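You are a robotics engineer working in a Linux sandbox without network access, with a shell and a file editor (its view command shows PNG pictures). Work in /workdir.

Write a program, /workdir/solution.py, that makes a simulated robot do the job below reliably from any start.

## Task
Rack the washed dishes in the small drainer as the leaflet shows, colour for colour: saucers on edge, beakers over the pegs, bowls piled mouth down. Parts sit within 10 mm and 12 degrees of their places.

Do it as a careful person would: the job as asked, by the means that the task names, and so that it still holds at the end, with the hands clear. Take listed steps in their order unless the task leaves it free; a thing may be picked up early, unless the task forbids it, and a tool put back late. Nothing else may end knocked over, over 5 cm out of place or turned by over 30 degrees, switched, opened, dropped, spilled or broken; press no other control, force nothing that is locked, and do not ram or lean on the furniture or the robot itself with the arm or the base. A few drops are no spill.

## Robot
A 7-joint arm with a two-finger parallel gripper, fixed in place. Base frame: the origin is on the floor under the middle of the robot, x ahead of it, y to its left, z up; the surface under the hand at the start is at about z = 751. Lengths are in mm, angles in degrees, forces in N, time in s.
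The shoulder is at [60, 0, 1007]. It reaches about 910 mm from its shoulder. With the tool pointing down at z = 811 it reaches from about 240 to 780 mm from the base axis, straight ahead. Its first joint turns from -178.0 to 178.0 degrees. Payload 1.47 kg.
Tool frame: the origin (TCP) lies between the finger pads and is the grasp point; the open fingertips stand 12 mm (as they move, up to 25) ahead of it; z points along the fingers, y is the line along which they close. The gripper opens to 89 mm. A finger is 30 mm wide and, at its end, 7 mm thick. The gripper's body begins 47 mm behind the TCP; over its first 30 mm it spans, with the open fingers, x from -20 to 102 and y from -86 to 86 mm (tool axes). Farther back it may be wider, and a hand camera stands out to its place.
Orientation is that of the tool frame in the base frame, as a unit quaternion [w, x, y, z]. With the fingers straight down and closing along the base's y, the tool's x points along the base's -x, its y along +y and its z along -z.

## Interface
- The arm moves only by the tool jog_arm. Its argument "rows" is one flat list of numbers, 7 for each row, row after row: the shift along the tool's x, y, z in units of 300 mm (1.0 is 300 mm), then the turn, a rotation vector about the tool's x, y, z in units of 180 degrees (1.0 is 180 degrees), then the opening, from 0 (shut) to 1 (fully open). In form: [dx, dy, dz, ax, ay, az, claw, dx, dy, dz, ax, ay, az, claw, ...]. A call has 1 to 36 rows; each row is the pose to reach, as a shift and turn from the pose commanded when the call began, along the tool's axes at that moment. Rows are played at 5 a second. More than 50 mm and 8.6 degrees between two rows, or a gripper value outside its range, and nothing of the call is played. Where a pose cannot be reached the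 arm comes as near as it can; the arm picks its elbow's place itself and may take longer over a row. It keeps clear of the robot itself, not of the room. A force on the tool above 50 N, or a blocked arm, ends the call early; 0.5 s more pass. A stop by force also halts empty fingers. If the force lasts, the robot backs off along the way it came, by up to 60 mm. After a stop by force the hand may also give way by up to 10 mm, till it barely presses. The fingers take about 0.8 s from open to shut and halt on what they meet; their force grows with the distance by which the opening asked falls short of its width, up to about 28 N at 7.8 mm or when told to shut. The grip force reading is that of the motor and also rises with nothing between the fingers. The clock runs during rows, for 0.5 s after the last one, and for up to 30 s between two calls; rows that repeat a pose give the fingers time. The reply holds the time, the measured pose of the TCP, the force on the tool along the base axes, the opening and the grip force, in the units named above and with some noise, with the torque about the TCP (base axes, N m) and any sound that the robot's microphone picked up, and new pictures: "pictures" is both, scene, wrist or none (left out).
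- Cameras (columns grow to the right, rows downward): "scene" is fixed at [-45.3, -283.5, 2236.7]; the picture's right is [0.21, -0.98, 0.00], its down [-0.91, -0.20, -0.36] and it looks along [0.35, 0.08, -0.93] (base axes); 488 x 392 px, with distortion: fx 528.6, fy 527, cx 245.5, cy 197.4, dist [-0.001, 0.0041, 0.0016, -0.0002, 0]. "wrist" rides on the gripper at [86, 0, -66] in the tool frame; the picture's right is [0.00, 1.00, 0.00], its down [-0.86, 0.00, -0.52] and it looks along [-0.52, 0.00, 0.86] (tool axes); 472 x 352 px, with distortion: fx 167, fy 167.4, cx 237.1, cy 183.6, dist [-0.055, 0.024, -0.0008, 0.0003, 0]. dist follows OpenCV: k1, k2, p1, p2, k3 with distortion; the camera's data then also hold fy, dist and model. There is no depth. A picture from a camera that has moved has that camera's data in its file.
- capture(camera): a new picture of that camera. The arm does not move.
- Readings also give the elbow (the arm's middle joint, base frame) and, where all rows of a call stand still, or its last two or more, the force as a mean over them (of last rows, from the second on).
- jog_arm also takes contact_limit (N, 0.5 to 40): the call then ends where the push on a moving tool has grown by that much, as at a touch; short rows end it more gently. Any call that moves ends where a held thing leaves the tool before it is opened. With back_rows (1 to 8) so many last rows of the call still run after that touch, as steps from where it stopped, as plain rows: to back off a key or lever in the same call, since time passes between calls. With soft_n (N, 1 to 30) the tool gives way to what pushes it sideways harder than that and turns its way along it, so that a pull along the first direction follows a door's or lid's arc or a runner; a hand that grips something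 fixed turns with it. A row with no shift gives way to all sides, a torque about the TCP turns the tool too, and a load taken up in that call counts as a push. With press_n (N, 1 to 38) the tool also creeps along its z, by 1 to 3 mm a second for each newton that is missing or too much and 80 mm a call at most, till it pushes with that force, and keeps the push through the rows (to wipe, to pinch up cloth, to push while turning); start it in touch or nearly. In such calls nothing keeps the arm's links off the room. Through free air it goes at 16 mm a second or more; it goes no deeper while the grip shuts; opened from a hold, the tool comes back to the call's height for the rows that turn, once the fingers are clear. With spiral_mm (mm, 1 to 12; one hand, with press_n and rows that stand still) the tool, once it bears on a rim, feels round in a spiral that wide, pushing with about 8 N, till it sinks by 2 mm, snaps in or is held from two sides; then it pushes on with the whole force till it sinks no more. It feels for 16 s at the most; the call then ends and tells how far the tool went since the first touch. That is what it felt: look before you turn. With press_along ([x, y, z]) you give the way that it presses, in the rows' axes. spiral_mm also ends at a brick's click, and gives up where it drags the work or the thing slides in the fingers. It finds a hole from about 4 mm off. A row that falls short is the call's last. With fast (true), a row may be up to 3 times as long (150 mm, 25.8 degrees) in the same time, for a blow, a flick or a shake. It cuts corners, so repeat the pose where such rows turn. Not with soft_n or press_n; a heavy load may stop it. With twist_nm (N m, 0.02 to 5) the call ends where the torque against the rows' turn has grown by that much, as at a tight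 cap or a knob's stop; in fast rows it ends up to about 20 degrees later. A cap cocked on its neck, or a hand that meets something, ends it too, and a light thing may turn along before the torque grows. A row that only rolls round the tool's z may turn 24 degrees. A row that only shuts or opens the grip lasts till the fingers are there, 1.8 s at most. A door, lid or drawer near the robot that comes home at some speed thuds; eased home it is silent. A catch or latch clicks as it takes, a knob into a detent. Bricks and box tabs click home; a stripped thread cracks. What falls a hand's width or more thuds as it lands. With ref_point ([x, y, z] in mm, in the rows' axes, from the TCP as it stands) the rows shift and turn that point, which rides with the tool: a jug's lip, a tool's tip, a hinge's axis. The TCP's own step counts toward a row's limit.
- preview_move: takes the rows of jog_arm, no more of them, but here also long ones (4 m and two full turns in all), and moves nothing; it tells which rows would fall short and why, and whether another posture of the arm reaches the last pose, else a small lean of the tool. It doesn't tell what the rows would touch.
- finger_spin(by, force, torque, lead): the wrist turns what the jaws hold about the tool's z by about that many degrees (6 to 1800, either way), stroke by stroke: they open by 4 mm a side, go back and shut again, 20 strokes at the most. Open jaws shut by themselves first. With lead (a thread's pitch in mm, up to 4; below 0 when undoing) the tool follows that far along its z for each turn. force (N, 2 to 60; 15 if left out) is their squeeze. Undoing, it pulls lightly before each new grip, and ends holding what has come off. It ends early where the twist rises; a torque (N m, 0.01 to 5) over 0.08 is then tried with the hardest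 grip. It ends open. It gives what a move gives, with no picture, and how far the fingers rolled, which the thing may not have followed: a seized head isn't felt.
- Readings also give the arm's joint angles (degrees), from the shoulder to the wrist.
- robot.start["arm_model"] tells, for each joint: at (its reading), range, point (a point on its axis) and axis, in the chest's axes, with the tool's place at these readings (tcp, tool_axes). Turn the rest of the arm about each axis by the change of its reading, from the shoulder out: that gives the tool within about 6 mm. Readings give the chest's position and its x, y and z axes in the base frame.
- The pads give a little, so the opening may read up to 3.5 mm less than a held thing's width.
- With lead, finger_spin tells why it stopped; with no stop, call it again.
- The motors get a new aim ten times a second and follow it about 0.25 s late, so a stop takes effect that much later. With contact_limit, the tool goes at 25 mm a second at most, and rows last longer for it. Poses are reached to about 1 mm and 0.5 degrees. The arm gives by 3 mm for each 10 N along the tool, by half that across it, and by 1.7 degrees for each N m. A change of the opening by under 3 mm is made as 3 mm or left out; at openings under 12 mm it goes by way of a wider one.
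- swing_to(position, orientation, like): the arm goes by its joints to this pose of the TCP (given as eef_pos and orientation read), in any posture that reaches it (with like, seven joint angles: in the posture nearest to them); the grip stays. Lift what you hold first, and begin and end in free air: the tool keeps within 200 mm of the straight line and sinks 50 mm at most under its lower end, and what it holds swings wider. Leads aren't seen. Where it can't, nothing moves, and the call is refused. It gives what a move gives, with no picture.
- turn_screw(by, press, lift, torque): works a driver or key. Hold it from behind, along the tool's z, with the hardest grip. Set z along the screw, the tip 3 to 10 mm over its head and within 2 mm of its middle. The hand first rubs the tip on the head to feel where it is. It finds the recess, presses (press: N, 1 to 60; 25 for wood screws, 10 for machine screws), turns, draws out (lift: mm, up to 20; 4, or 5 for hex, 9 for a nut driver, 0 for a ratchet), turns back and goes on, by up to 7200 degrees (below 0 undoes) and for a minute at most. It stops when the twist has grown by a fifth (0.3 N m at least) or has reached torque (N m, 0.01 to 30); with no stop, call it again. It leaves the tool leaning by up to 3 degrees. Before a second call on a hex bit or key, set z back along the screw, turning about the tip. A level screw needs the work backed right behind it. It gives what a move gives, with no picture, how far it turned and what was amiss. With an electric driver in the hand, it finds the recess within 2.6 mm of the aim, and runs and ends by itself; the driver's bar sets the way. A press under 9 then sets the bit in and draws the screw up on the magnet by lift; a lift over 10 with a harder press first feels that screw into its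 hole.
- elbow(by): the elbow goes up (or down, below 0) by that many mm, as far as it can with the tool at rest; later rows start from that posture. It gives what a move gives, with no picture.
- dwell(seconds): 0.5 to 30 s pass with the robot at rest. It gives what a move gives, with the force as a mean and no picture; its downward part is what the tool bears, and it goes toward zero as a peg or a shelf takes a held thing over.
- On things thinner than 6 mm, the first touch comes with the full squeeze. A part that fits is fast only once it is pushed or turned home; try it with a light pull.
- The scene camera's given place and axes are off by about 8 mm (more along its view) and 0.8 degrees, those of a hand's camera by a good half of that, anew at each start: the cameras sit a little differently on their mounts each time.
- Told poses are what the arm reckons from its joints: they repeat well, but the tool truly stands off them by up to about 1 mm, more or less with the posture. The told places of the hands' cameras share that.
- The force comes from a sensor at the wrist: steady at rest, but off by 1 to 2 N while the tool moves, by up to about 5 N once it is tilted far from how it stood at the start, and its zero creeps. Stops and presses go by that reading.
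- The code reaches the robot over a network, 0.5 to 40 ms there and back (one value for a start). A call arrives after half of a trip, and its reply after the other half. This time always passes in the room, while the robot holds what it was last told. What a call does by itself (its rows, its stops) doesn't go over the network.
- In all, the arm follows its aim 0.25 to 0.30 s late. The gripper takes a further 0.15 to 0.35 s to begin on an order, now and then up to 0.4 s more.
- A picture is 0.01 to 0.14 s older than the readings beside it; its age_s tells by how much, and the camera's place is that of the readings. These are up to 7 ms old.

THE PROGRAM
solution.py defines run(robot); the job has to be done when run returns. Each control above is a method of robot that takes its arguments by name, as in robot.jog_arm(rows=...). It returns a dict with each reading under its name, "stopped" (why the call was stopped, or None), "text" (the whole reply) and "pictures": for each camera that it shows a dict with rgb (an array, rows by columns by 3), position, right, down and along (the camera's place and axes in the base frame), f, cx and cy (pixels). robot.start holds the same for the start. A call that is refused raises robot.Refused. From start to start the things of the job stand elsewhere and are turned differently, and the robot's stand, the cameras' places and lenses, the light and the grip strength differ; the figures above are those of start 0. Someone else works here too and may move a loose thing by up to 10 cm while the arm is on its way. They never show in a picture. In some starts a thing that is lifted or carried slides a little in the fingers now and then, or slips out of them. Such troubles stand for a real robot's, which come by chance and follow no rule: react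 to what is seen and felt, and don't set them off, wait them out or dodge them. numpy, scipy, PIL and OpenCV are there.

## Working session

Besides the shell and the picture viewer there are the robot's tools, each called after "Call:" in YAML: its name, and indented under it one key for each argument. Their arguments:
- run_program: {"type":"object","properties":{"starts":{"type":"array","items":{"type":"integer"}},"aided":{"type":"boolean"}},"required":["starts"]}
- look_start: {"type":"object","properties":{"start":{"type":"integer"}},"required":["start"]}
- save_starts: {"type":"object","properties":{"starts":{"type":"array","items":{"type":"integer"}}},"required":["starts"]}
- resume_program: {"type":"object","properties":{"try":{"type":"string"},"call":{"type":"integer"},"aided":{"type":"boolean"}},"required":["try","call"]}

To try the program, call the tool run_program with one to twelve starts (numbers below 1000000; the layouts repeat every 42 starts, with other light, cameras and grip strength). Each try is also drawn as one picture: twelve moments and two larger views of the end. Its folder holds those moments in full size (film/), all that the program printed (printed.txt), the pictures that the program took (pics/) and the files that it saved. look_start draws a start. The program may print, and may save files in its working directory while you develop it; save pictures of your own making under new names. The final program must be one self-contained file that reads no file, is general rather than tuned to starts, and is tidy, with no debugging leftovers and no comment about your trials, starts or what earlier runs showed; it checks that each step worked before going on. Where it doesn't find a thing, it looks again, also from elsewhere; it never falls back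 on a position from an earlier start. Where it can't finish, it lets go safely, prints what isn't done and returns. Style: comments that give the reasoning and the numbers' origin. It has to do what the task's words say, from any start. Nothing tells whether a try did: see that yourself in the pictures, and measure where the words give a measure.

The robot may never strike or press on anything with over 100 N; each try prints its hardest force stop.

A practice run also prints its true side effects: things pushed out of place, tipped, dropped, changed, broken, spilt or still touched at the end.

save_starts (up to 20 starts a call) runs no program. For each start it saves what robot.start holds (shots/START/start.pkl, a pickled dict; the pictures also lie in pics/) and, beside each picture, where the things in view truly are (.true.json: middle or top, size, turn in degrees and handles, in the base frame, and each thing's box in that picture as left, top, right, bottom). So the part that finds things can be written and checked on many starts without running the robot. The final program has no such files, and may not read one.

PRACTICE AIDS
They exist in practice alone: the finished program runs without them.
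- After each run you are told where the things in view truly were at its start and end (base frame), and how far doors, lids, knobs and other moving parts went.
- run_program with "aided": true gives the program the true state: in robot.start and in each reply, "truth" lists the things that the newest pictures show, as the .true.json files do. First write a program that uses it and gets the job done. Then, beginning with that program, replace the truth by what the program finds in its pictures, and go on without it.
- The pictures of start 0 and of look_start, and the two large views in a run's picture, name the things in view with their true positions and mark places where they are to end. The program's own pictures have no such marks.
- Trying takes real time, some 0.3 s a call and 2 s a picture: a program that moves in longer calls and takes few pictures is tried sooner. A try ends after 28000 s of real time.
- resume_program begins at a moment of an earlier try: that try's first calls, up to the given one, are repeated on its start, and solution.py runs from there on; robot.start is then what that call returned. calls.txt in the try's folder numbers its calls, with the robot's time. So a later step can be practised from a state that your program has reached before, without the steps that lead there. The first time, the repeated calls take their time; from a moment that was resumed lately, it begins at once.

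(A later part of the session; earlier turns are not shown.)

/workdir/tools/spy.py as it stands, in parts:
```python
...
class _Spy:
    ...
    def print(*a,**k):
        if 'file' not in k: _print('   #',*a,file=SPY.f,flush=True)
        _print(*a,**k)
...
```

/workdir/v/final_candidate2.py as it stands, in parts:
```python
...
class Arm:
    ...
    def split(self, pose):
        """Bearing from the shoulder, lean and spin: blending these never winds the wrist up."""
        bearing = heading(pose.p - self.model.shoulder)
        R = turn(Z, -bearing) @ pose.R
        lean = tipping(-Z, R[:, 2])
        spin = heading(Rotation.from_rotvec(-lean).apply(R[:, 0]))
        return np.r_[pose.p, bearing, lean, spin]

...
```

Call:
run_program:
  starts: [145399,47979,778472,657407,737675,929918,693417,682268,845830,834204,838516,855782]

```text
start 145399: the program ran to its end; ended at 455 s after 305 calls; force stops 0; side effects: none; picture: runs/043_start145399/film.png
truly, at the start (base frame, mm): small steel drainer middle [373.0, 251.0, 800.0], turned -58.0 degrees; orange saucer middle [125.0, 568.0, 772.0], turned -58.0 degrees; green saucer middle [201.0, 450.0, 772.0], turned -18.0 degrees; orange saucer middle [449.0, 564.0, 769.0], turned -92.0 degrees; green saucer middle [250.0, 647.0, 772.0], turned 62.0 degrees; blue beaker middle [628.0, 99.0, 799.0], turned -54.0 degrees; blue beaker middle [680.0, 28.0, 799.0], turned -29.0 degrees; blue beaker middle [732.0, -43.0, 799.0], turned -4.0 degrees; blue beaker middle [651.0, -102.0, 799.0], turned 21.0 degrees; white dip bowl middle [556.0, 12.0, 783.0], turned -54.0 degrees; red dip bowl middle [463.0, -41.0, 783.0], turned -54.0 degrees; yellow dip bowl middle [546.0, -146.0, 783.0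], turned -54.0 degrees; cream tray middle [591.0, -37.0, 762.0], turned -54.0 degrees
truly, at the end (base frame, mm): small steel drainer middle [373.0, 251.0, 800.0], turned -58.0 degrees; orange saucer middle [292.0, 271.0, 824.0], turned -147.0 degrees; green saucer middle [271.0, 303.0, 824.0], turned -145.0 degrees; orange saucer middle [251.0, 335.0, 824.0], turned -148.0 degrees; green saucer middle [312.0, 239.0, 824.0], turned 31.0 degrees; blue beaker middle [351.0, 390.0, 819.0], turned 46.0 degrees; blue beaker middle [398.0, 317.0, 819.0], turned 91.0 degrees; blue beaker middle [490.0, 173.0, 819.0], turned 135.0 degrees; blue beaker middle [442.0, 245.0, 819.0], turned 40.0 degrees; white dip bowl middle [377.0, 145.0, 803.0], turned -24.0 degrees; red dip bowl middle [377.0, 144.0, 816.0], turned -24.0 degrees; yellow dip bowl middle [376.0, 145.0, 829.0], turned -9.0 degrees; grey tray middle [228.0, 550.0, 762.0], turned -57.0 degrees
Setback: the fingers met something on their way to the orange saucer
All dishes are racked.

start 47979: the program ran to its end; ended at 443 s after 303 calls; force stops 0; side effects: none; picture: runs/043_start47979/film.png
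truly, at the start (base frame, mm): small steel drainer middle [261.0, 461.0, 785.0], turned -32.0 degrees; orange saucer middle [-100.0, 637.0, 757.0], turned -32.0 degrees; green saucer middle [19.0, 564.0, 757.0], turned 8.0 degrees; orange saucer middle [96.0, 690.0, 757.0], turned 48.0 degrees; green saucer middle [-23.0, 763.0, 757.0], turned 88.0 degrees; blue beaker middle [564.0, 447.0, 783.0], turned -33.0 degrees; blue beaker middle [637.0, 399.0, 783.0], turned -8.0 degrees; blue beaker middle [711.0, 351.0, 783.0], turned 17.0 degrees; blue beaker middle [656.0, 267.0, 783.0], turned 42.0 degrees; white dip bowl middle [527.0, 340.0, 767.0], turned -33.0 degrees; red dip bowl middle [459.0, 257.0, 767.0], turned -33.0 degrees; yellow dip bowl middle [574.0, 189.0, 767.0], turned -33.0 degrees; cream tray middle [577.0, 307.0, 747.0], turned -33.0 degrees
truly, at the end (base frame, mm): small steel drainer middle [261.0, 461.0, 785.0], turned -32.0 degrees; orange saucer middle [179.0, 443.0, 808.0], turned -123.0 degrees; green saucer middle [148.0, 462.0, 807.0], turned -118.0 degrees; orange saucer middle [114.0, 483.0, 808.0], turned 56.0 degrees; green saucer middle [212.0, 423.0, 809.0], turned 56.0 degrees; blue beaker middle [180.0, 576.0, 803.0], turned 72.0 degrees; blue beaker middle [254.0, 531.0, 803.0], turned 114.0 degrees; blue beaker middle [399.0, 441.0, 803.0], turned 32.0 degrees; blue beaker middle [327.0, 486.0, 803.0], turned 103.0 degrees; white dip bowl middle [310.0, 366.0, 787.0], turned -3.0 degrees; red dip bowl middle [311.0, 367.0, 800.0], turned 2.0 degrees; yellow dip bowl middle [311.0, 366.0, 813.0], turned 11.0 degrees; grey tray middle [-2.0, 663.0, 747.0], turned -32.0 degrees; cream tray middle [577.0, 307.0, 747.0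], turned -33.0 degrees
Setback: the blue beaker doesn't show where it was
All dishes are racked.

start 778472: the program ran to its end; ended at 419 s after 282 calls; force stops 0; side effects: none; picture: runs/043_start778472/film.png
truly, at the start (base frame, mm): small steel drainer middle [411.0, -26.0, 794.0], turned -90.0 degrees; orange saucer middle [370.0, 374.0, 766.0], turned -90.0 degrees; green saucer middle [371.0, 234.0, 766.0], turned -50.0 degrees; orange saucer middle [519.0, 235.0, 766.0], turned -10.0 degrees; green saucer middle [518.0, 375.0, 766.0], turned 30.0 degrees; blue beaker middle [563.0, -272.0, 792.0], turned -90.0 degrees; blue beaker middle [564.0, -360.0, 792.0], turned -65.0 degrees; blue beaker middle [564.0, -448.0, 792.0], turned -40.0 degrees; blue beaker middle [464.0, -448.0, 792.0], turned -15.0 degrees; white dip bowl middle [453.0, -300.0, 776.0], turned -90.0 degrees; red dip bowl middle [347.0, -289.0, 776.0], turned -90.0 degrees; yellow dip bowl middle [354.0, -423.0, 776.0], turned -90.0 degrees
truly, at the end (base frame, mm): small steel drainer middle [411.0, -26.0, 794.0], turned -90.0 degrees; orange saucer middle [353.0, 34.0, 817.0], turned -179.0 degrees; green saucer middle [353.0, 72.0, 817.0], turned -178.0 degrees; orange saucer middle [352.0, 110.0, 817.0], turned -2.0 degrees; green saucer middle [354.0, -4.0, 817.0], turned 0.0 degrees; blue beaker middle [467.0, 104.0, 812.0], turned 15.0 degrees; blue beaker middle [468.0, 17.0, 812.0], turned 70.0 degrees; blue beaker middle [468.0, -154.0, 812.0], turned 96.0 degrees; blue beaker middle [468.0, -68.0, 812.0], turned -14.0 degrees; white dip bowl middle [358.0, -118.0, 796.0], turned -73.0 degrees; red dip bowl middle [358.0, -119.0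, 809.0], turned -77.0 degrees; yellow dip bowl middle [358.0, -118.0, 822.0], turned -44.0 degrees; grey tray middle [444.0, 305.0, 755.0], turned -90.0 degrees; cream tray middle [454.0, -360.0, 755.0], turned -90.0 degrees
All dishes are racked.

start 657407: the program ran to its end; ended at 411 s after 281 calls; force stops 0; side effects: none; picture: runs/043_start657407/film.png
truly, at the start (base frame, mm): small steel drainer middle [358.0, 312.0, 785.0], turned -51.0 degrees; orange saucer middle [76.0, 598.0, 757.0], turned -51.0 degrees; green saucer middle [164.0, 489.0, 757.0], turned -11.0 degrees; orange saucer middle [279.0, 582.0, 757.0], turned 29.0 degrees; green saucer middle [191.0, 691.0, 757.0], turned 69.0 degrees; blue beaker middle [634.0, 192.0, 784.0], turned -50.0 degrees; blue beaker middle [690.0, 124.0, 784.0], turned -25.0 degrees; blue beaker middle [747.0, 56.0, 784.0], turned 0.0 degrees; blue beaker middle [670.0, -8.0, 784.0], turned 25.0 degrees; white dip bowl middle [567.0, 100.0, 768.0], turned -50.0 degrees; red dip bowl middle [478.0, 42.0, 768.0], turned -50.0 degrees; yellow dip bowl middle [568.0, -58.0, 768.0], turned -50.0 degrees; cream tray middle [606.0, 54.0, 747.0], turned -50.0 degrees
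truly, at the end (base frame, mm): small steel drainer middle [358.0, 312.0, 785.0], turned -51.0 degrees; orange saucer middle [275.0, 322.0, 808.0], turned -141.0 degrees; green saucer middle [250.0, 351.0, 809.0], turned -138.0 degrees; orange saucer middle [227.0, 381.0, 809.0], turned 35.0 degrees; green saucer middle [299.0, 292.0, 808.0], turned 37.0 degrees; blue beaker middle [319.0, 447.0, 804.0], turned 54.0 degrees; blue beaker middle [374.0, 380.0, 804.0], turned 94.0 degrees; blue beaker middle [483.0, 247.0, 804.0], turned 45.0 degrees; blue beaker middle [429.0, 313.0, 804.0], turned 99.0 degrees; white dip bowl middle [374.0, 206.0, 788.0], turned -35.0 degrees; red dip bowl middle [374.0, 206.0, 801.0], turned -22.0 degrees; yellow dip bowl middle [373.0, 205.0, 814.0], turned -22.0 degrees; grey tray middle [177.0, 590.0, 747.0], turned -51.0 degrees
All dishes are racked.

start 737675: the program ran to its end; ended at 485 s after 328 calls; force stops 0; side effects: none; picture: runs/043_start737675/film.png
truly, at the start (base frame, mm): small steel drainer middle [401.0, 4.0, 786.0], turned -83.0 degrees; orange saucer middle [315.0, 397.0, 758.0], turned -83.0 degrees; green saucer middle [332.0, 258.0, 758.0], turned -43.0 degrees; orange saucer middle [479.0, 275.0, 758.0], turned -3.0 degrees; green saucer middle [462.0, 414.0, 758.0], turned 37.0 degrees; blue beaker middle [571.0, -234.0, 784.0], turned -85.0 degrees; blue beaker middle [579.0, -322.0, 784.0], turned -60.0 degrees; blue beaker middle [586.0, -410.0, 784.0], turned -35.0 degrees; blue beaker middle [486.0, -418.0, 784.0], turned -10.0 degrees; white dip bowl middle [464.0, -271.0, 768.0], turned -85.0 degrees; red dip bowl middle [357.0, -268.0, 768.0], turned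 -85.0 degrees; yellow dip bowl middle [374.0, -401.0, 768.0], turned -85.0 degrees; cream tray middle [469.0, -331.0, 747.0], turned -85.0 degrees
truly, at the end (base frame, mm): small steel drainer middle [401.0, 4.0, 786.0], turned -83.0 degrees; orange saucer middle [336.0, 57.0, 809.0], turned -172.0 degrees; green saucer middle [332.0, 95.0, 809.0], turned 8.0 degrees; orange saucer middle [327.0, 132.0, 809.0], turned 4.0 degrees; green saucer middle [340.0, 20.0, 809.0], turned 6.0 degrees; blue beaker middle [440.0, 139.0, 804.0], turned 4.0 degrees; blue beaker middle [451.0, 53.0, 804.0], turned 60.0 degrees; blue beaker middle [472.0, -117.0, 804.0], turned 10.0 degrees; blue beaker middle [461.0, -32.0, 804.0], turned 5.0 degrees; white dip bowl middle [357.0, -93.0, 788.0], turned -70.0 degrees; red dip bowl middle [358.0, -93.0, 801.0], turned -60.0 degrees; yellow dip bowl middle [357.0, -93.0, 814.0], turned -50.0 degrees; grey tray middle [397.0, 336.0, 747.0], turned -83.0 degrees; cream tray middle [469.0, -331.0, 747.0], turned -85.0 degrees
Setback: stopped in row 11: the held thing left the tool; the commanded pose is now the measured one
Setback: the green saucer doesn't show where it was
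All dishes are racked.

start 929918: the program ran to its end; ended at 471 s after 325 calls; force stops 0; side effects: none; picture: runs/043_start929918/film.png
truly, at the start (base frame, mm): small steel drainer middle [413.0, 244.0, 799.0], turned -59.0 degrees; orange saucer middle [175.0, 568.0, 771.0], turned -59.0 degrees; green saucer middle [246.0, 448.0, 771.0], turned -19.0 degrees; orange saucer middle [501.0, 553.0, 767.0], turned -156.0 degrees; green saucer middle [302.0, 644.0, 771.0], turned 61.0 degrees; blue beaker middle [681.0, 94.0, 798.0], turned -62.0 degrees; blue beaker middle [722.0, 16.0, 798.0], turned -37.0 degrees; blue beaker middle [763.0, -62.0, 798.0], turned -12.0 degrees; blue beaker middle [674.0, -108.0, 798.0], turned 13.0 degrees; white dip bowl middle [596.0, 18.0, 782.0], turned -62.0 degrees; red dip bowl middle [497.0, -21.0, 782.0], turned -62.0 degrees; yellow dip bowl middle [565.0, -136.0, 782.0], turned -62.0 degrees; cream tray middle [624.0, -35.0, 761.0], turned -62.0 degrees
truly, at the end (base frame, mm): small steel drainer middle [413.0, 244.0, 799.0], turned -59.0 degrees; orange saucer middle [333.0, 267.0, 823.0], turned -148.0 degrees; green saucer middle [313.0, 299.0, 823.0], turned -147.0 degrees; orange saucer middle [293.0, 332.0, 823.0], turned 34.0 degrees; green saucer middle [351.0, 233.0, 823.0], turned 29.0 degrees; blue beaker middle [396.0, 384.0, 818.0], turned 43.0 degrees; blue beaker middle [439.0, 309.0, 818.0], turned 97.0 degrees; blue beaker middle [527.0, 161.0, 818.0], turned 18.0 degrees; blue beaker middle [482.0, 236.0, 818.0], turned 12.0 degrees; white dip bowl middle [412.0, 137.0, 802.0], turned -47.0 degrees; red dip bowl middle [412.0, 138.0, 815.0], turned -63.0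 degrees; yellow dip bowl middle [412.0, 138.0, 828.0], turned -33.0 degrees; grey tray middle [278.0, 548.0, 761.0], turned -58.0 degrees; cream tray middle [624.0, -35.0, 761.0], turned -62.0 degrees
Setback: the red bowl doesn't show where it was
Setback: the fingers met something on their way to the orange saucer
All dishes are racked.

start 693417: the program ran to its end; ended at 423 s after 286 calls; force stops 0; side effects: none; picture: runs/043_start693417/film.png
truly, at the start (base frame, mm): small steel drainer middle [434.0, 211.0, 786.0], turned -54.0 degrees; orange saucer middle [168.0, 512.0, 758.0], turned -54.0 degrees; green saucer middle [250.0, 398.0, 758.0], turned -14.0 degrees; orange saucer middle [370.0, 485.0, 758.0], turned 26.0 degrees; green saucer middle [288.0, 598.0, 758.0], turned 66.0 degrees; blue beaker middle [704.0, 81.0, 785.0], turned -55.0 degrees; blue beaker middle [755.0, 9.0, 785.0], turned -30.0 degrees; blue beaker middle [806.0, -62.0, 785.0], turned -5.0 degrees; blue beaker middle [724.0, -120.0, 785.0], turned 20.0 degrees; white dip bowl middle [630.0, -5.0, 769.0], turned -55.0 degrees; red dip bowl middle [537.0, -57.0, 769.0], turned -55.0 degrees; yellow dip bowl middle [619.0, -163.0, 769.0], turned -55.0 degrees; grey tray middle [269.0, 498.0, 748.0], turned -54.0 degrees
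truly, at the end (base frame, mm): small steel drainer middle [434.0, 211.0, 786.0], turned -54.0 degrees; orange saucer middle [352.0, 225.0, 810.0], turned -143.0 degrees; green saucer middle [329.0, 256.0, 810.0], turned -141.0 degrees; orange saucer middle [307.0, 286.0, 810.0], turned 33.0 degrees; green saucer middle [374.0, 194.0, 810.0], turned 35.0 degrees; blue beaker middle [403.0, 348.0, 805.0], turned 35.0 degrees; blue beaker middle [454.0, 278.0, 805.0], turned 16.0 degrees; blue beaker middle [555.0, 139.0, 805.0], turned 10.0 degrees; blue beaker middle [504.0, 208.0, 805.0], turned 36.0 degrees; white dip bowl middle [443.0, 104.0, 789.0], turned -39.0 degrees; red dip bowl middle [445.0, 104.0, 802.0], turned -39.0 degrees; yellow dip bowl middle [443.0, 104.0, 815.0], turned -25.0 degrees; grey tray middle [269.0, 498.0, 748.0], turned -54.0 degrees; cream tray middle [665.0, -54.0, 748.0], turned -55.0 degrees
All dishes are racked.

start 682268: the program ran to its end; ended at 425 s after 286 calls; force stops 0; side effects: none; picture: runs/043_start682268/film.png
truly, at the start (base frame, mm): small steel drainer middle [347.0, 357.0, 796.0], turned -40.0 degrees; orange saucer middle [29.0, 602.0, 768.0], turned -41.0 degrees; green saucer middle [135.0, 510.0, 768.0], turned -1.0 degrees; orange saucer middle [232.0, 623.0, 768.0], turned 39.0 degrees; green saucer middle [126.0, 714.0, 768.0], turned 79.0 degrees; blue beaker middle [628.0, 293.0, 795.0], turned -40.0 degrees; blue beaker middle [696.0, 236.0, 795.0], turned -15.0 degrees; blue beaker middle [763.0, 180.0, 795.0], turned 10.0 degrees; blue beaker middle [699.0, 103.0, 795.0], turned 35.0 degrees; white dip bowl middle [579.0, 191.0, 779.0], turned -40.0 degrees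; red dip bowl middle [502.0, 117.0, 779.0], turned -40.0 degrees; yellow dip bowl middle [608.0, 36.0, 779.0], turned -40.0 degrees; grey tray middle [130.0, 612.0, 758.0], turned -41.0 degrees
truly, at the end (base frame, mm): small steel drainer middle [347.0, 357.0, 796.0], turned -40.0 degrees; orange saucer middle [264.0, 351.0, 820.0], turned -131.0 degrees; green saucer middle [235.0, 376.0, 820.0], turned -127.0 degrees; orange saucer middle [206.0, 400.0, 820.0], turned 45.0 degrees; green saucer middle [293.0, 327.0, 820.0], turned 49.0 degrees; blue beaker middle [284.0, 482.0, 815.0], turned 50.0 degrees; blue beaker middle [351.0, 427.0, 815.0], turned 105.0 degrees; blue beaker middle [481.0, 317.0, 815.0], turned 25.0 degrees; blue beaker middle [416.0, 372.0, 815.0], turned 35.0 degrees; white dip bowl middle [383.0, 256.0, 799.0], turned -10.0 degrees; red dip bowl middle [382.0, 258.0, 812.0], turned -25.0 degrees; yellow dip bowl middle [384.0, 256.0, 825.0], turned 20.0 degrees; grey tray middle [130.0, 612.0, 758.0], turned -41.0 degrees; cream tray middle [625.0, 152.0, 758.0], turned -40.0 degrees
All dishes are racked.

start 845830: the program ran to its end; ended at 440 s after 301 calls; force stops 0; side effects: none; picture: runs/043_start845830/film.png
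truly, at the start (base frame, mm): small steel drainer middle [379.0, 151.0, 792.0], turned -77.0 degrees; orange saucer middle [249.0, 531.0, 764.0], turned -77.0 degrees; green saucer middle [281.0, 395.0, 764.0], turned -37.0 degrees; orange saucer middle [425.0, 429.0, 764.0], turned 3.0 degrees; green saucer middle [394.0, 565.0, 764.0], turned 43.0 degrees; blue beaker middle [570.0, -85.0, 791.0], turned -77.0 degrees; blue beaker middle [590.0, -171.0, 791.0], turned -52.0 degrees; blue beaker middle [609.0, -257.0, 791.0], turned -27.0 degrees; blue beaker middle [511.0, -279.0, 791.0], turned -2.0 degrees; white dip bowl middle [469.0, -136.0, 775.0], turned -77.0 degrees; red dip bowl middle [363.0, -148.0, 775.0], turned -77.0 degrees; yellow dip bowl middle [398.0, -277.0, 775.0], turned -77.0 degrees; cream tray middle [482.0, -195.0, 754.0], turned -77.0 degrees; blue scouring sponge middle [750.0, -265.0, 757.0]; steel wok turner middle [705.0, -561.0, 849.0], turned -144.0 degrees; big wash pot middle [627.0, -619.0, 811.0], turned -90.0 degrees
truly, at the end (base frame, mm): small steel drainer middle [379.0, 151.0, 792.0], turned -77.0 degrees; orange saucer middle [309.0, 196.0, 816.0], turned -166.0 degrees; green saucer middle [300.0, 233.0, 816.0], turned -162.0 degrees; orange saucer middle [291.0, 270.0, 816.0], turned 10.0 degrees; green saucer middle [318.0, 160.0, 816.0], turned 12.0 degrees; blue beaker middle [404.0, 289.0, 811.0], turned 42.0 degrees; blue beaker middle [423.0, 205.0, 811.0], turned 57.0 degrees; blue beaker middle [462.0, 39.0, 811.0], turned 17.0 degrees; blue beaker middle [443.0, 122.0, 811.0], turned 73.0 degrees; white dip bowl middle [347.0, 49.0, 795.0], turned -47.0 degrees; red dip bowl middle [347.0, 49.0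, 808.0], turned -47.0 degrees; yellow dip bowl middle [347.0, 50.0, 821.0], turned -17.0 degrees; grey tray middle [337.0, 480.0, 754.0], turned -77.0 degrees
Setback: the blue beaker doesn't show where it was
All dishes are racked.

start 834204: the program ran to its end; ended at 418 s after 284 calls; force stops 0; side effects: none; picture: runs/043_start834204/film.png
truly, at the start (base frame, mm): small steel drainer middle [364.0, -154.0, 794.0], turned -101.0 degrees; orange saucer middle [402.0, 247.0, 766.0], turned -101.0 degrees; green saucer middle [375.0, 109.0, 766.0], turned -61.0 degrees; orange saucer middle [520.0, 81.0, 766.0], turned -21.0 degrees; green saucer middle [547.0, 218.0, 766.0], turned 19.0 degrees; blue beaker middle [456.0, -431.0, 792.0], turned -102.0 degrees; blue beaker middle [437.0, -517.0, 792.0], turned -77.0 degrees; blue beaker middle [419.0, -603.0, 792.0], turned -52.0 degrees; blue beaker middle [321.0, -582.0, 792.0], turned -27.0 degrees; white dip bowl middle [343.0, -435.0, 776.0], turned -102.0 degrees; red dip bowl middle [242.0, -400.0, 776.0], turned -102.0 degrees; yellow dip bowl middle [219.0, -533.0, 776.0], turned -102.0 degrees; cream tray middle [330.0, -494.0, 755.0], turned -102.0 degrees
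truly, at the end (base frame, mm): small steel drainer middle [364.0, -154.0, 794.0], turned -101.0 degrees; orange saucer middle [318.0, -83.0, 817.0], turned 170.0 degrees; green saucer middle [326.0, -46.0, 817.0], turned -11.0 degrees; orange saucer middle [332.0, -9.0, 817.0], turned -13.0 degrees; green saucer middle [311.0, -121.0, 817.0], turned -12.0 degrees; blue beaker middle [441.0, -37.0, 812.0], turned -13.0 degrees; blue beaker middle [426.0, -121.0, 812.0], turned -32.0 degrees; blue beaker middle [395.0, -290.0, 812.0], turned -22.0 degrees; blue beaker middle [411.0, -206.0, 812.0], turned -13.0 degrees; white dip bowl middle [293.0, -233.0, 796.0], turned -88.0 degrees; red dip bowl middle [294.0, -233.0, 809.0], turned -88.0 degrees; yellow dip bowl middle [293.0, -234.0, 822.0], turned -72.0 degrees; grey tray middle [461.0, 164.0, 755.0], turned -101.0 degrees; cream tray middle [330.0, -494.0, 755.0], turned -102.0 degrees
All dishes are racked.

start 838516: the program ran to its end; ended at 413 s after 281 calls; force stops 0; side effects: none; picture: runs/043_start838516/film.png
truly, at the start (base frame, mm): small steel drainer middle [336.0, 396.0, 786.0], turned -40.0 degrees; orange saucer middle [3.0, 621.0, 758.0], turned -40.0 degrees; green saucer middle [111.0, 532.0, 758.0], turned 0.0 degrees; orange saucer middle [205.0, 646.0, 758.0], turned 40.0 degrees; green saucer middle [98.0, 735.0, 758.0], turned 80.0 degrees; blue beaker middle [622.0, 341.0, 785.0], turned -41.0 degrees; blue beaker middle [689.0, 284.0, 785.0], turned -16.0 degrees; blue beaker middle [755.0, 227.0, 785.0], turned 9.0 degrees; blue beaker middle [690.0, 151.0, 785.0], turned 34.0 degrees; white dip bowl middle [571.0, 240.0, 769.0], turned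 -41.0 degrees; red dip bowl middle [493.0, 167.0, 769.0], turned -41.0 degrees; yellow dip bowl middle [598.0, 84.0, 769.0], turned -41.0 degrees; grey tray middle [104.0, 633.0, 748.0], turned -40.0 degrees
truly, at the end (base frame, mm): small steel drainer middle [336.0, 396.0, 786.0], turned -40.0 degrees; orange saucer middle [253.0, 389.0, 809.0], turned -131.0 degrees; green saucer middle [223.0, 413.0, 809.0], turned -126.0 degrees; orange saucer middle [194.0, 438.0, 810.0], turned 47.0 degrees; green saucer middle [282.0, 365.0, 810.0], turned 49.0 degrees; blue beaker middle [272.0, 521.0, 805.0], turned 63.0 degrees; blue beaker middle [338.0, 466.0, 805.0], turned 105.0 degrees; blue beaker middle [471.0, 357.0, 805.0], turned 24.0 degrees; blue beaker middle [404.0, 411.0, 805.0], turned 34.0 degrees; white dip bowl middle [371.0, 295.0, 789.0], turned -26.0 degrees; red dip bowl middle [373.0, 294.0, 802.0], turned -25.0 degrees; yellow dip bowl middle [372.0, 295.0, 815.0], turned -25.0 degrees; grey tray middle [104.0, 633.0, 748.0], turned -40.0 degrees; cream tray middle [617.0, 201.0, 748.0], turned -41.0 degrees
All dishes are racked.

start 855782: the program ran to its end; ended at 421 s after 282 calls; force stops 0; side effects: none; picture: runs/043_start855782/film.png
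truly, at the start (base frame, mm): small steel drainer middle [332.0, 409.0, 785.0], turned -45.0 degrees; orange saucer middle [21.0, 663.0, 757.0], turned -45.0 degrees; green saucer middle [120.0, 564.0, 757.0], turned -5.0 degrees; orange saucer middle [225.0, 669.0, 757.0], turned 35.0 degrees; green saucer middle [125.0, 768.0, 757.0], turned 75.0 degrees; blue beaker middle [624.0, 327.0, 783.0], turned -47.0 degrees; blue beaker middle [684.0, 263.0, 783.0], turned -22.0 degrees; blue beaker middle [743.0, 198.0, 783.0], turned 3.0 degrees; blue beaker middle [670.0, 130.0, 783.0], turned 28.0 degrees; white dip bowl middle [562.0, 232.0, 767.0], turned -47.0 degrees; red dip bowl middle [476.0, 169.0, 767.0], turned -47.0 degrees; yellow dip bowl middle [571.0, 75.0, 767.0], turned -47.0 degrees; grey tray middle [123.0, 666.0, 747.0], turned -45.0 degrees
truly, at the end (base frame, mm): small steel drainer middle [332.0, 409.0, 785.0], turned -45.0 degrees; orange saucer middle [249.0, 410.0, 808.0], turned -135.0 degrees; green saucer middle [222.0, 437.0, 808.0], turned -132.0 degrees; orange saucer middle [195.0, 464.0, 808.0], turned 42.0 degrees; green saucer middle [276.0, 383.0, 808.0], turned 43.0 degrees; blue beaker middle [280.0, 539.0, 803.0], turned 73.0 degrees; blue beaker middle [341.0, 479.0, 803.0], turned 113.0 degrees; blue beaker middle [463.0, 357.0, 803.0], turned 33.0 degrees; blue beaker middle [403.0, 418.0, 803.0], turned 104.0 degrees; white dip bowl middle [359.0, 305.0, 787.0], turned -32.0 degrees; red dip bowl middle [359.0, 305.0, 800.0], turned -17.0 degrees; yellow dip bowl middle [356.0, 307.0, 813.0], turned -16.0 degrees; grey tray middle [123.0, 666.0, 747.0], turned -45.0 degrees; cream tray middle [603.0, 188.0, 747.0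], turned -47.0 degrees
All dishes are racked.
```

```bash
cd /workdir && cat > /tmp/chk.py <<'E'
import numpy as np,cv2,glob
# drainer x y z yaw | saucers O(3rd) G(2nd) O(1st) G(4th): x y z yaw | beakers x y z | white red yellow
T={
145399:"373 251 800 -58|292 271 824 -147 271 303 824 -145 251 335 824 -148 312 239 824 31|351 390 819 398 317 819 490 173 819 442 245 819|377 145 803 377 144 816 376 145 829",
47979:"261 461 785 -32|179 443 808 -123 148 462 807 -118 114 483 808 56 212 423 809 56|180 576 803 254 531 803 399 441 803 327 486 803|310 366 787 311 367 800 311 366 813",
778472:"411 -26 794 -90|353 34 817 -179 353 72 817 -178 352 110 817 -2 354 -4 817 0|467 104 812 468 17 812 468 -154 812 468 -68 812|358 -118 796 358 -119 809 358 -118 822",
657407:"358 312 785 -51|275 322 808 -141 250 351 809 -138 227 381 809 35 299 292 808 37|319 447 804 374 380 804 483 247 804 429 313 804|374 206 788 374 206 801 373 205 814",
737675:"401 4 786 -83|336 57 809 -172 332 95 809 8 327 132 809 4 340 20 809 6|440 139 804 451 53 804 472 -117 804 461 -32 804|357 -93 788 358 -93 801 357 -93 814",
929918:"413 244 799 -59|333 267 823 -148 313 299 823 -147 293 332 823 34 351 233 823 29|396 384 818 439 309 818 527 161 818 482 236 818|412 137 802 412 138 815 412 138 828",
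693417:"434 211 786 -54|352 225 810 -143 329 256 810 -141 307 286 810 33 374 194 810 35|403 348 805 454 278 805 555 139 805 504 208 805|443 104 789 445 104 802 443 104 815",
682268:"347 357 796 -40|264 351 820 -131 235 376 820 -127 206 400 820 45 293 327 820 49|284 482 815 351 427 815 481 317 815 416 372 815|383 256 799 382 258 812 384 256 825",
845830:"379 151 792 -77|309 196 816 -166 300 233 816 -162 291 270 816 10 318 160 816 12|404 289 811 423 205 811 462 39 811 443 122 811|347 49 795 347 49 808 347 50 821",
834204:"364 -154 794 -101|318 -83 817 170 326 -46 817 -11 332 -9 817 -13 311 -121 817 -12|441 -37 812 426 -121 812 395 -290 812 411 -206 812|293 -233 796 294 -233 809 293 -234 822",
838516:"336 396 786 -40|253 389 809 -131 223 413 809 -126 194 438 810 47 282 365 810 49|272 521 805 338 466 805 471 357 805 404 411 805|371 295 789 373 294 802 372 295 815",
855782:"332 409 785 -45|249 410 808 -135 222 437 808 -132 195 464 808 42 276 383 808 43|280 539 803 341 479 803 463 357 803 403 418 803|359 305 787 359 305 800 356 307 813"}
for s,t in T.items():
    d,sa,be,bo=[np.array(p.split(),float) for p in t.split('|')]
    a=np.radians(d[3]);R=np.array([[np.cos(a),-np.sin(a),0],[np.sin(a),np.cos(a),0],[0,0,1]])
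    loc=lambda P:(P-d[:3])@R
    sa=sa.reshape(4,4)
    es=np.linalg.norm(loc(sa[:,:3])-[[x,-58,23.5] for x in(-57,-95,-133,-19)],axis=1)
    ya=np.abs((sa[:,3]-d[3])%180-90)
    eb=np.linalg.norm(loc(be.reshape(4,3))-[[x,56,18.5] for x in(-129,-43,129,43)],axis=1)
    eo=np.linalg.norm(loc(bo.reshape(3,3))-[[92,-54,z] for z in(2.5,15.5,28.5)],axis=1)
    print(s,'saucer %.1f mm %d deg | beaker %.1f | bowl %.1f'%(es.max(),ya.max(),eb.max(),eo.max()))
ims=[]
for f in sorted(glob.glob('runs/038_*/film.png'))+sorted(glob.glob('runs/043_*/film.png')):
    last=sorted(glob.glob(f.replace('film.png','pics/*_wrist.png')))[-1]
    im=cv2.imread(last)[60:270,100:380].copy()
    cv2.putText(im,f.split('/')[1][9:],(4,14),0,.45,(0,255,255),1);ims.append(im)
cv2.imwrite('/tmp/ends.png',cv2.vconcat([cv2.hconcat(ims[i:i+6]) for i in range(0,24,6)]))
E
python /tmp/chk.py; cat runs/038_*/printed.txt runs/043_*/printed.txt | sed 's/row [0-9]*/row N/' | sort | uniq -c; cmp solution.py v/final_candidate2.py && echo final; grep -nE "open\(|pickle|truth|dbg|import os" solution.py
```

```text
145399 saucer 3.3 mm 3 deg | beaker 2.1 | bowl 1.3
47979 saucer 3.6 mm 4 deg | beaker 1.6 | bowl 1.0
778472 saucer 3.2 mm 2 deg | beaker 1.5 | bowl 1.5
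657407 saucer 3.6 mm 4 deg | beaker 1.5 | bowl 1.9
737675 saucer 4.4 mm 3 deg | beaker 1.0 | bowl 1.9
929918 saucer 4.3 mm 3 deg | beaker 1.6 | bowl 2.3
693417 saucer 3.2 mm 3 deg | beaker 1.4 | bowl 1.7
682268 saucer 3.1 mm 5 deg | beaker 1.2 | bowl 1.8
845830 saucer 3.6 mm 5 deg | beaker 1.3 | bowl 0.9
834204 saucer 4.0 mm 2 deg | beaker 2.8 | bowl 1.3
838516 saucer 3.0 mm 4 deg | beaker 1.5 | bowl 2.0
855782 saucer 2.8 mm 3 deg | beaker 1.1 | bowl 3.2
     24 All dishes are racked.
      1 Setback: stopped in row N: the arm was blocked (arm near the robot's body); the commanded pose is now the measured one
      2 Setback: stopped in row N: the held thing left the tool; the commanded pose is now the measured one
      4 Setback: the blue beaker doesn't show where it was
      2 Setback: the fingers met something on their way to the orange saucer
      2 Setback: the green saucer doesn't show where it was
      2 Setback: the red bowl doesn't show where it was
      1 Setback: the yellow bowl doesn't show where it was
final
```

View /tmp/ends.png

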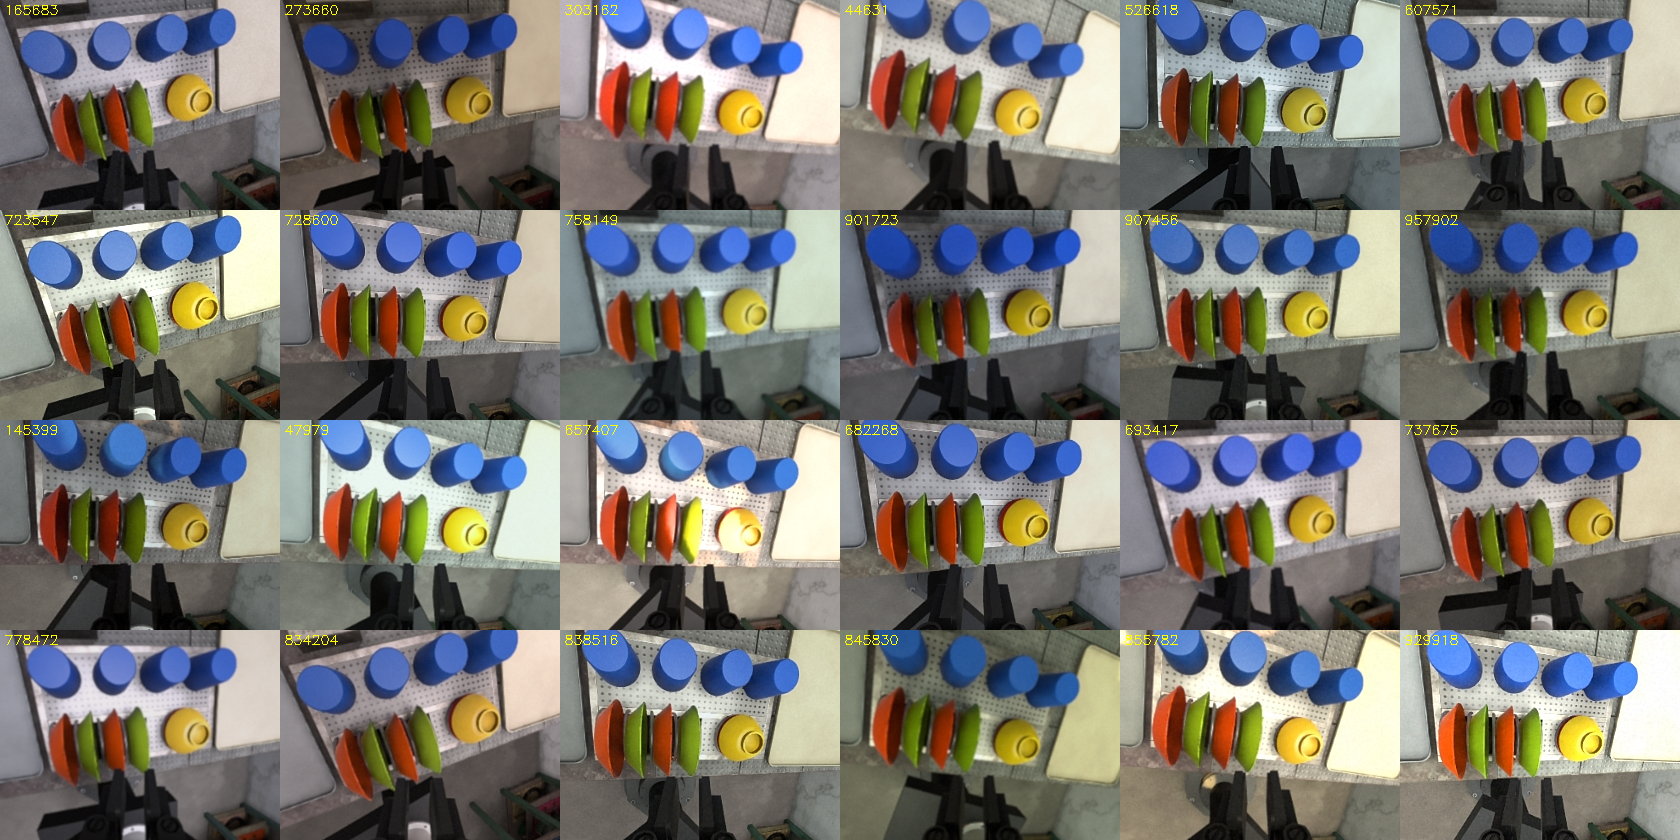

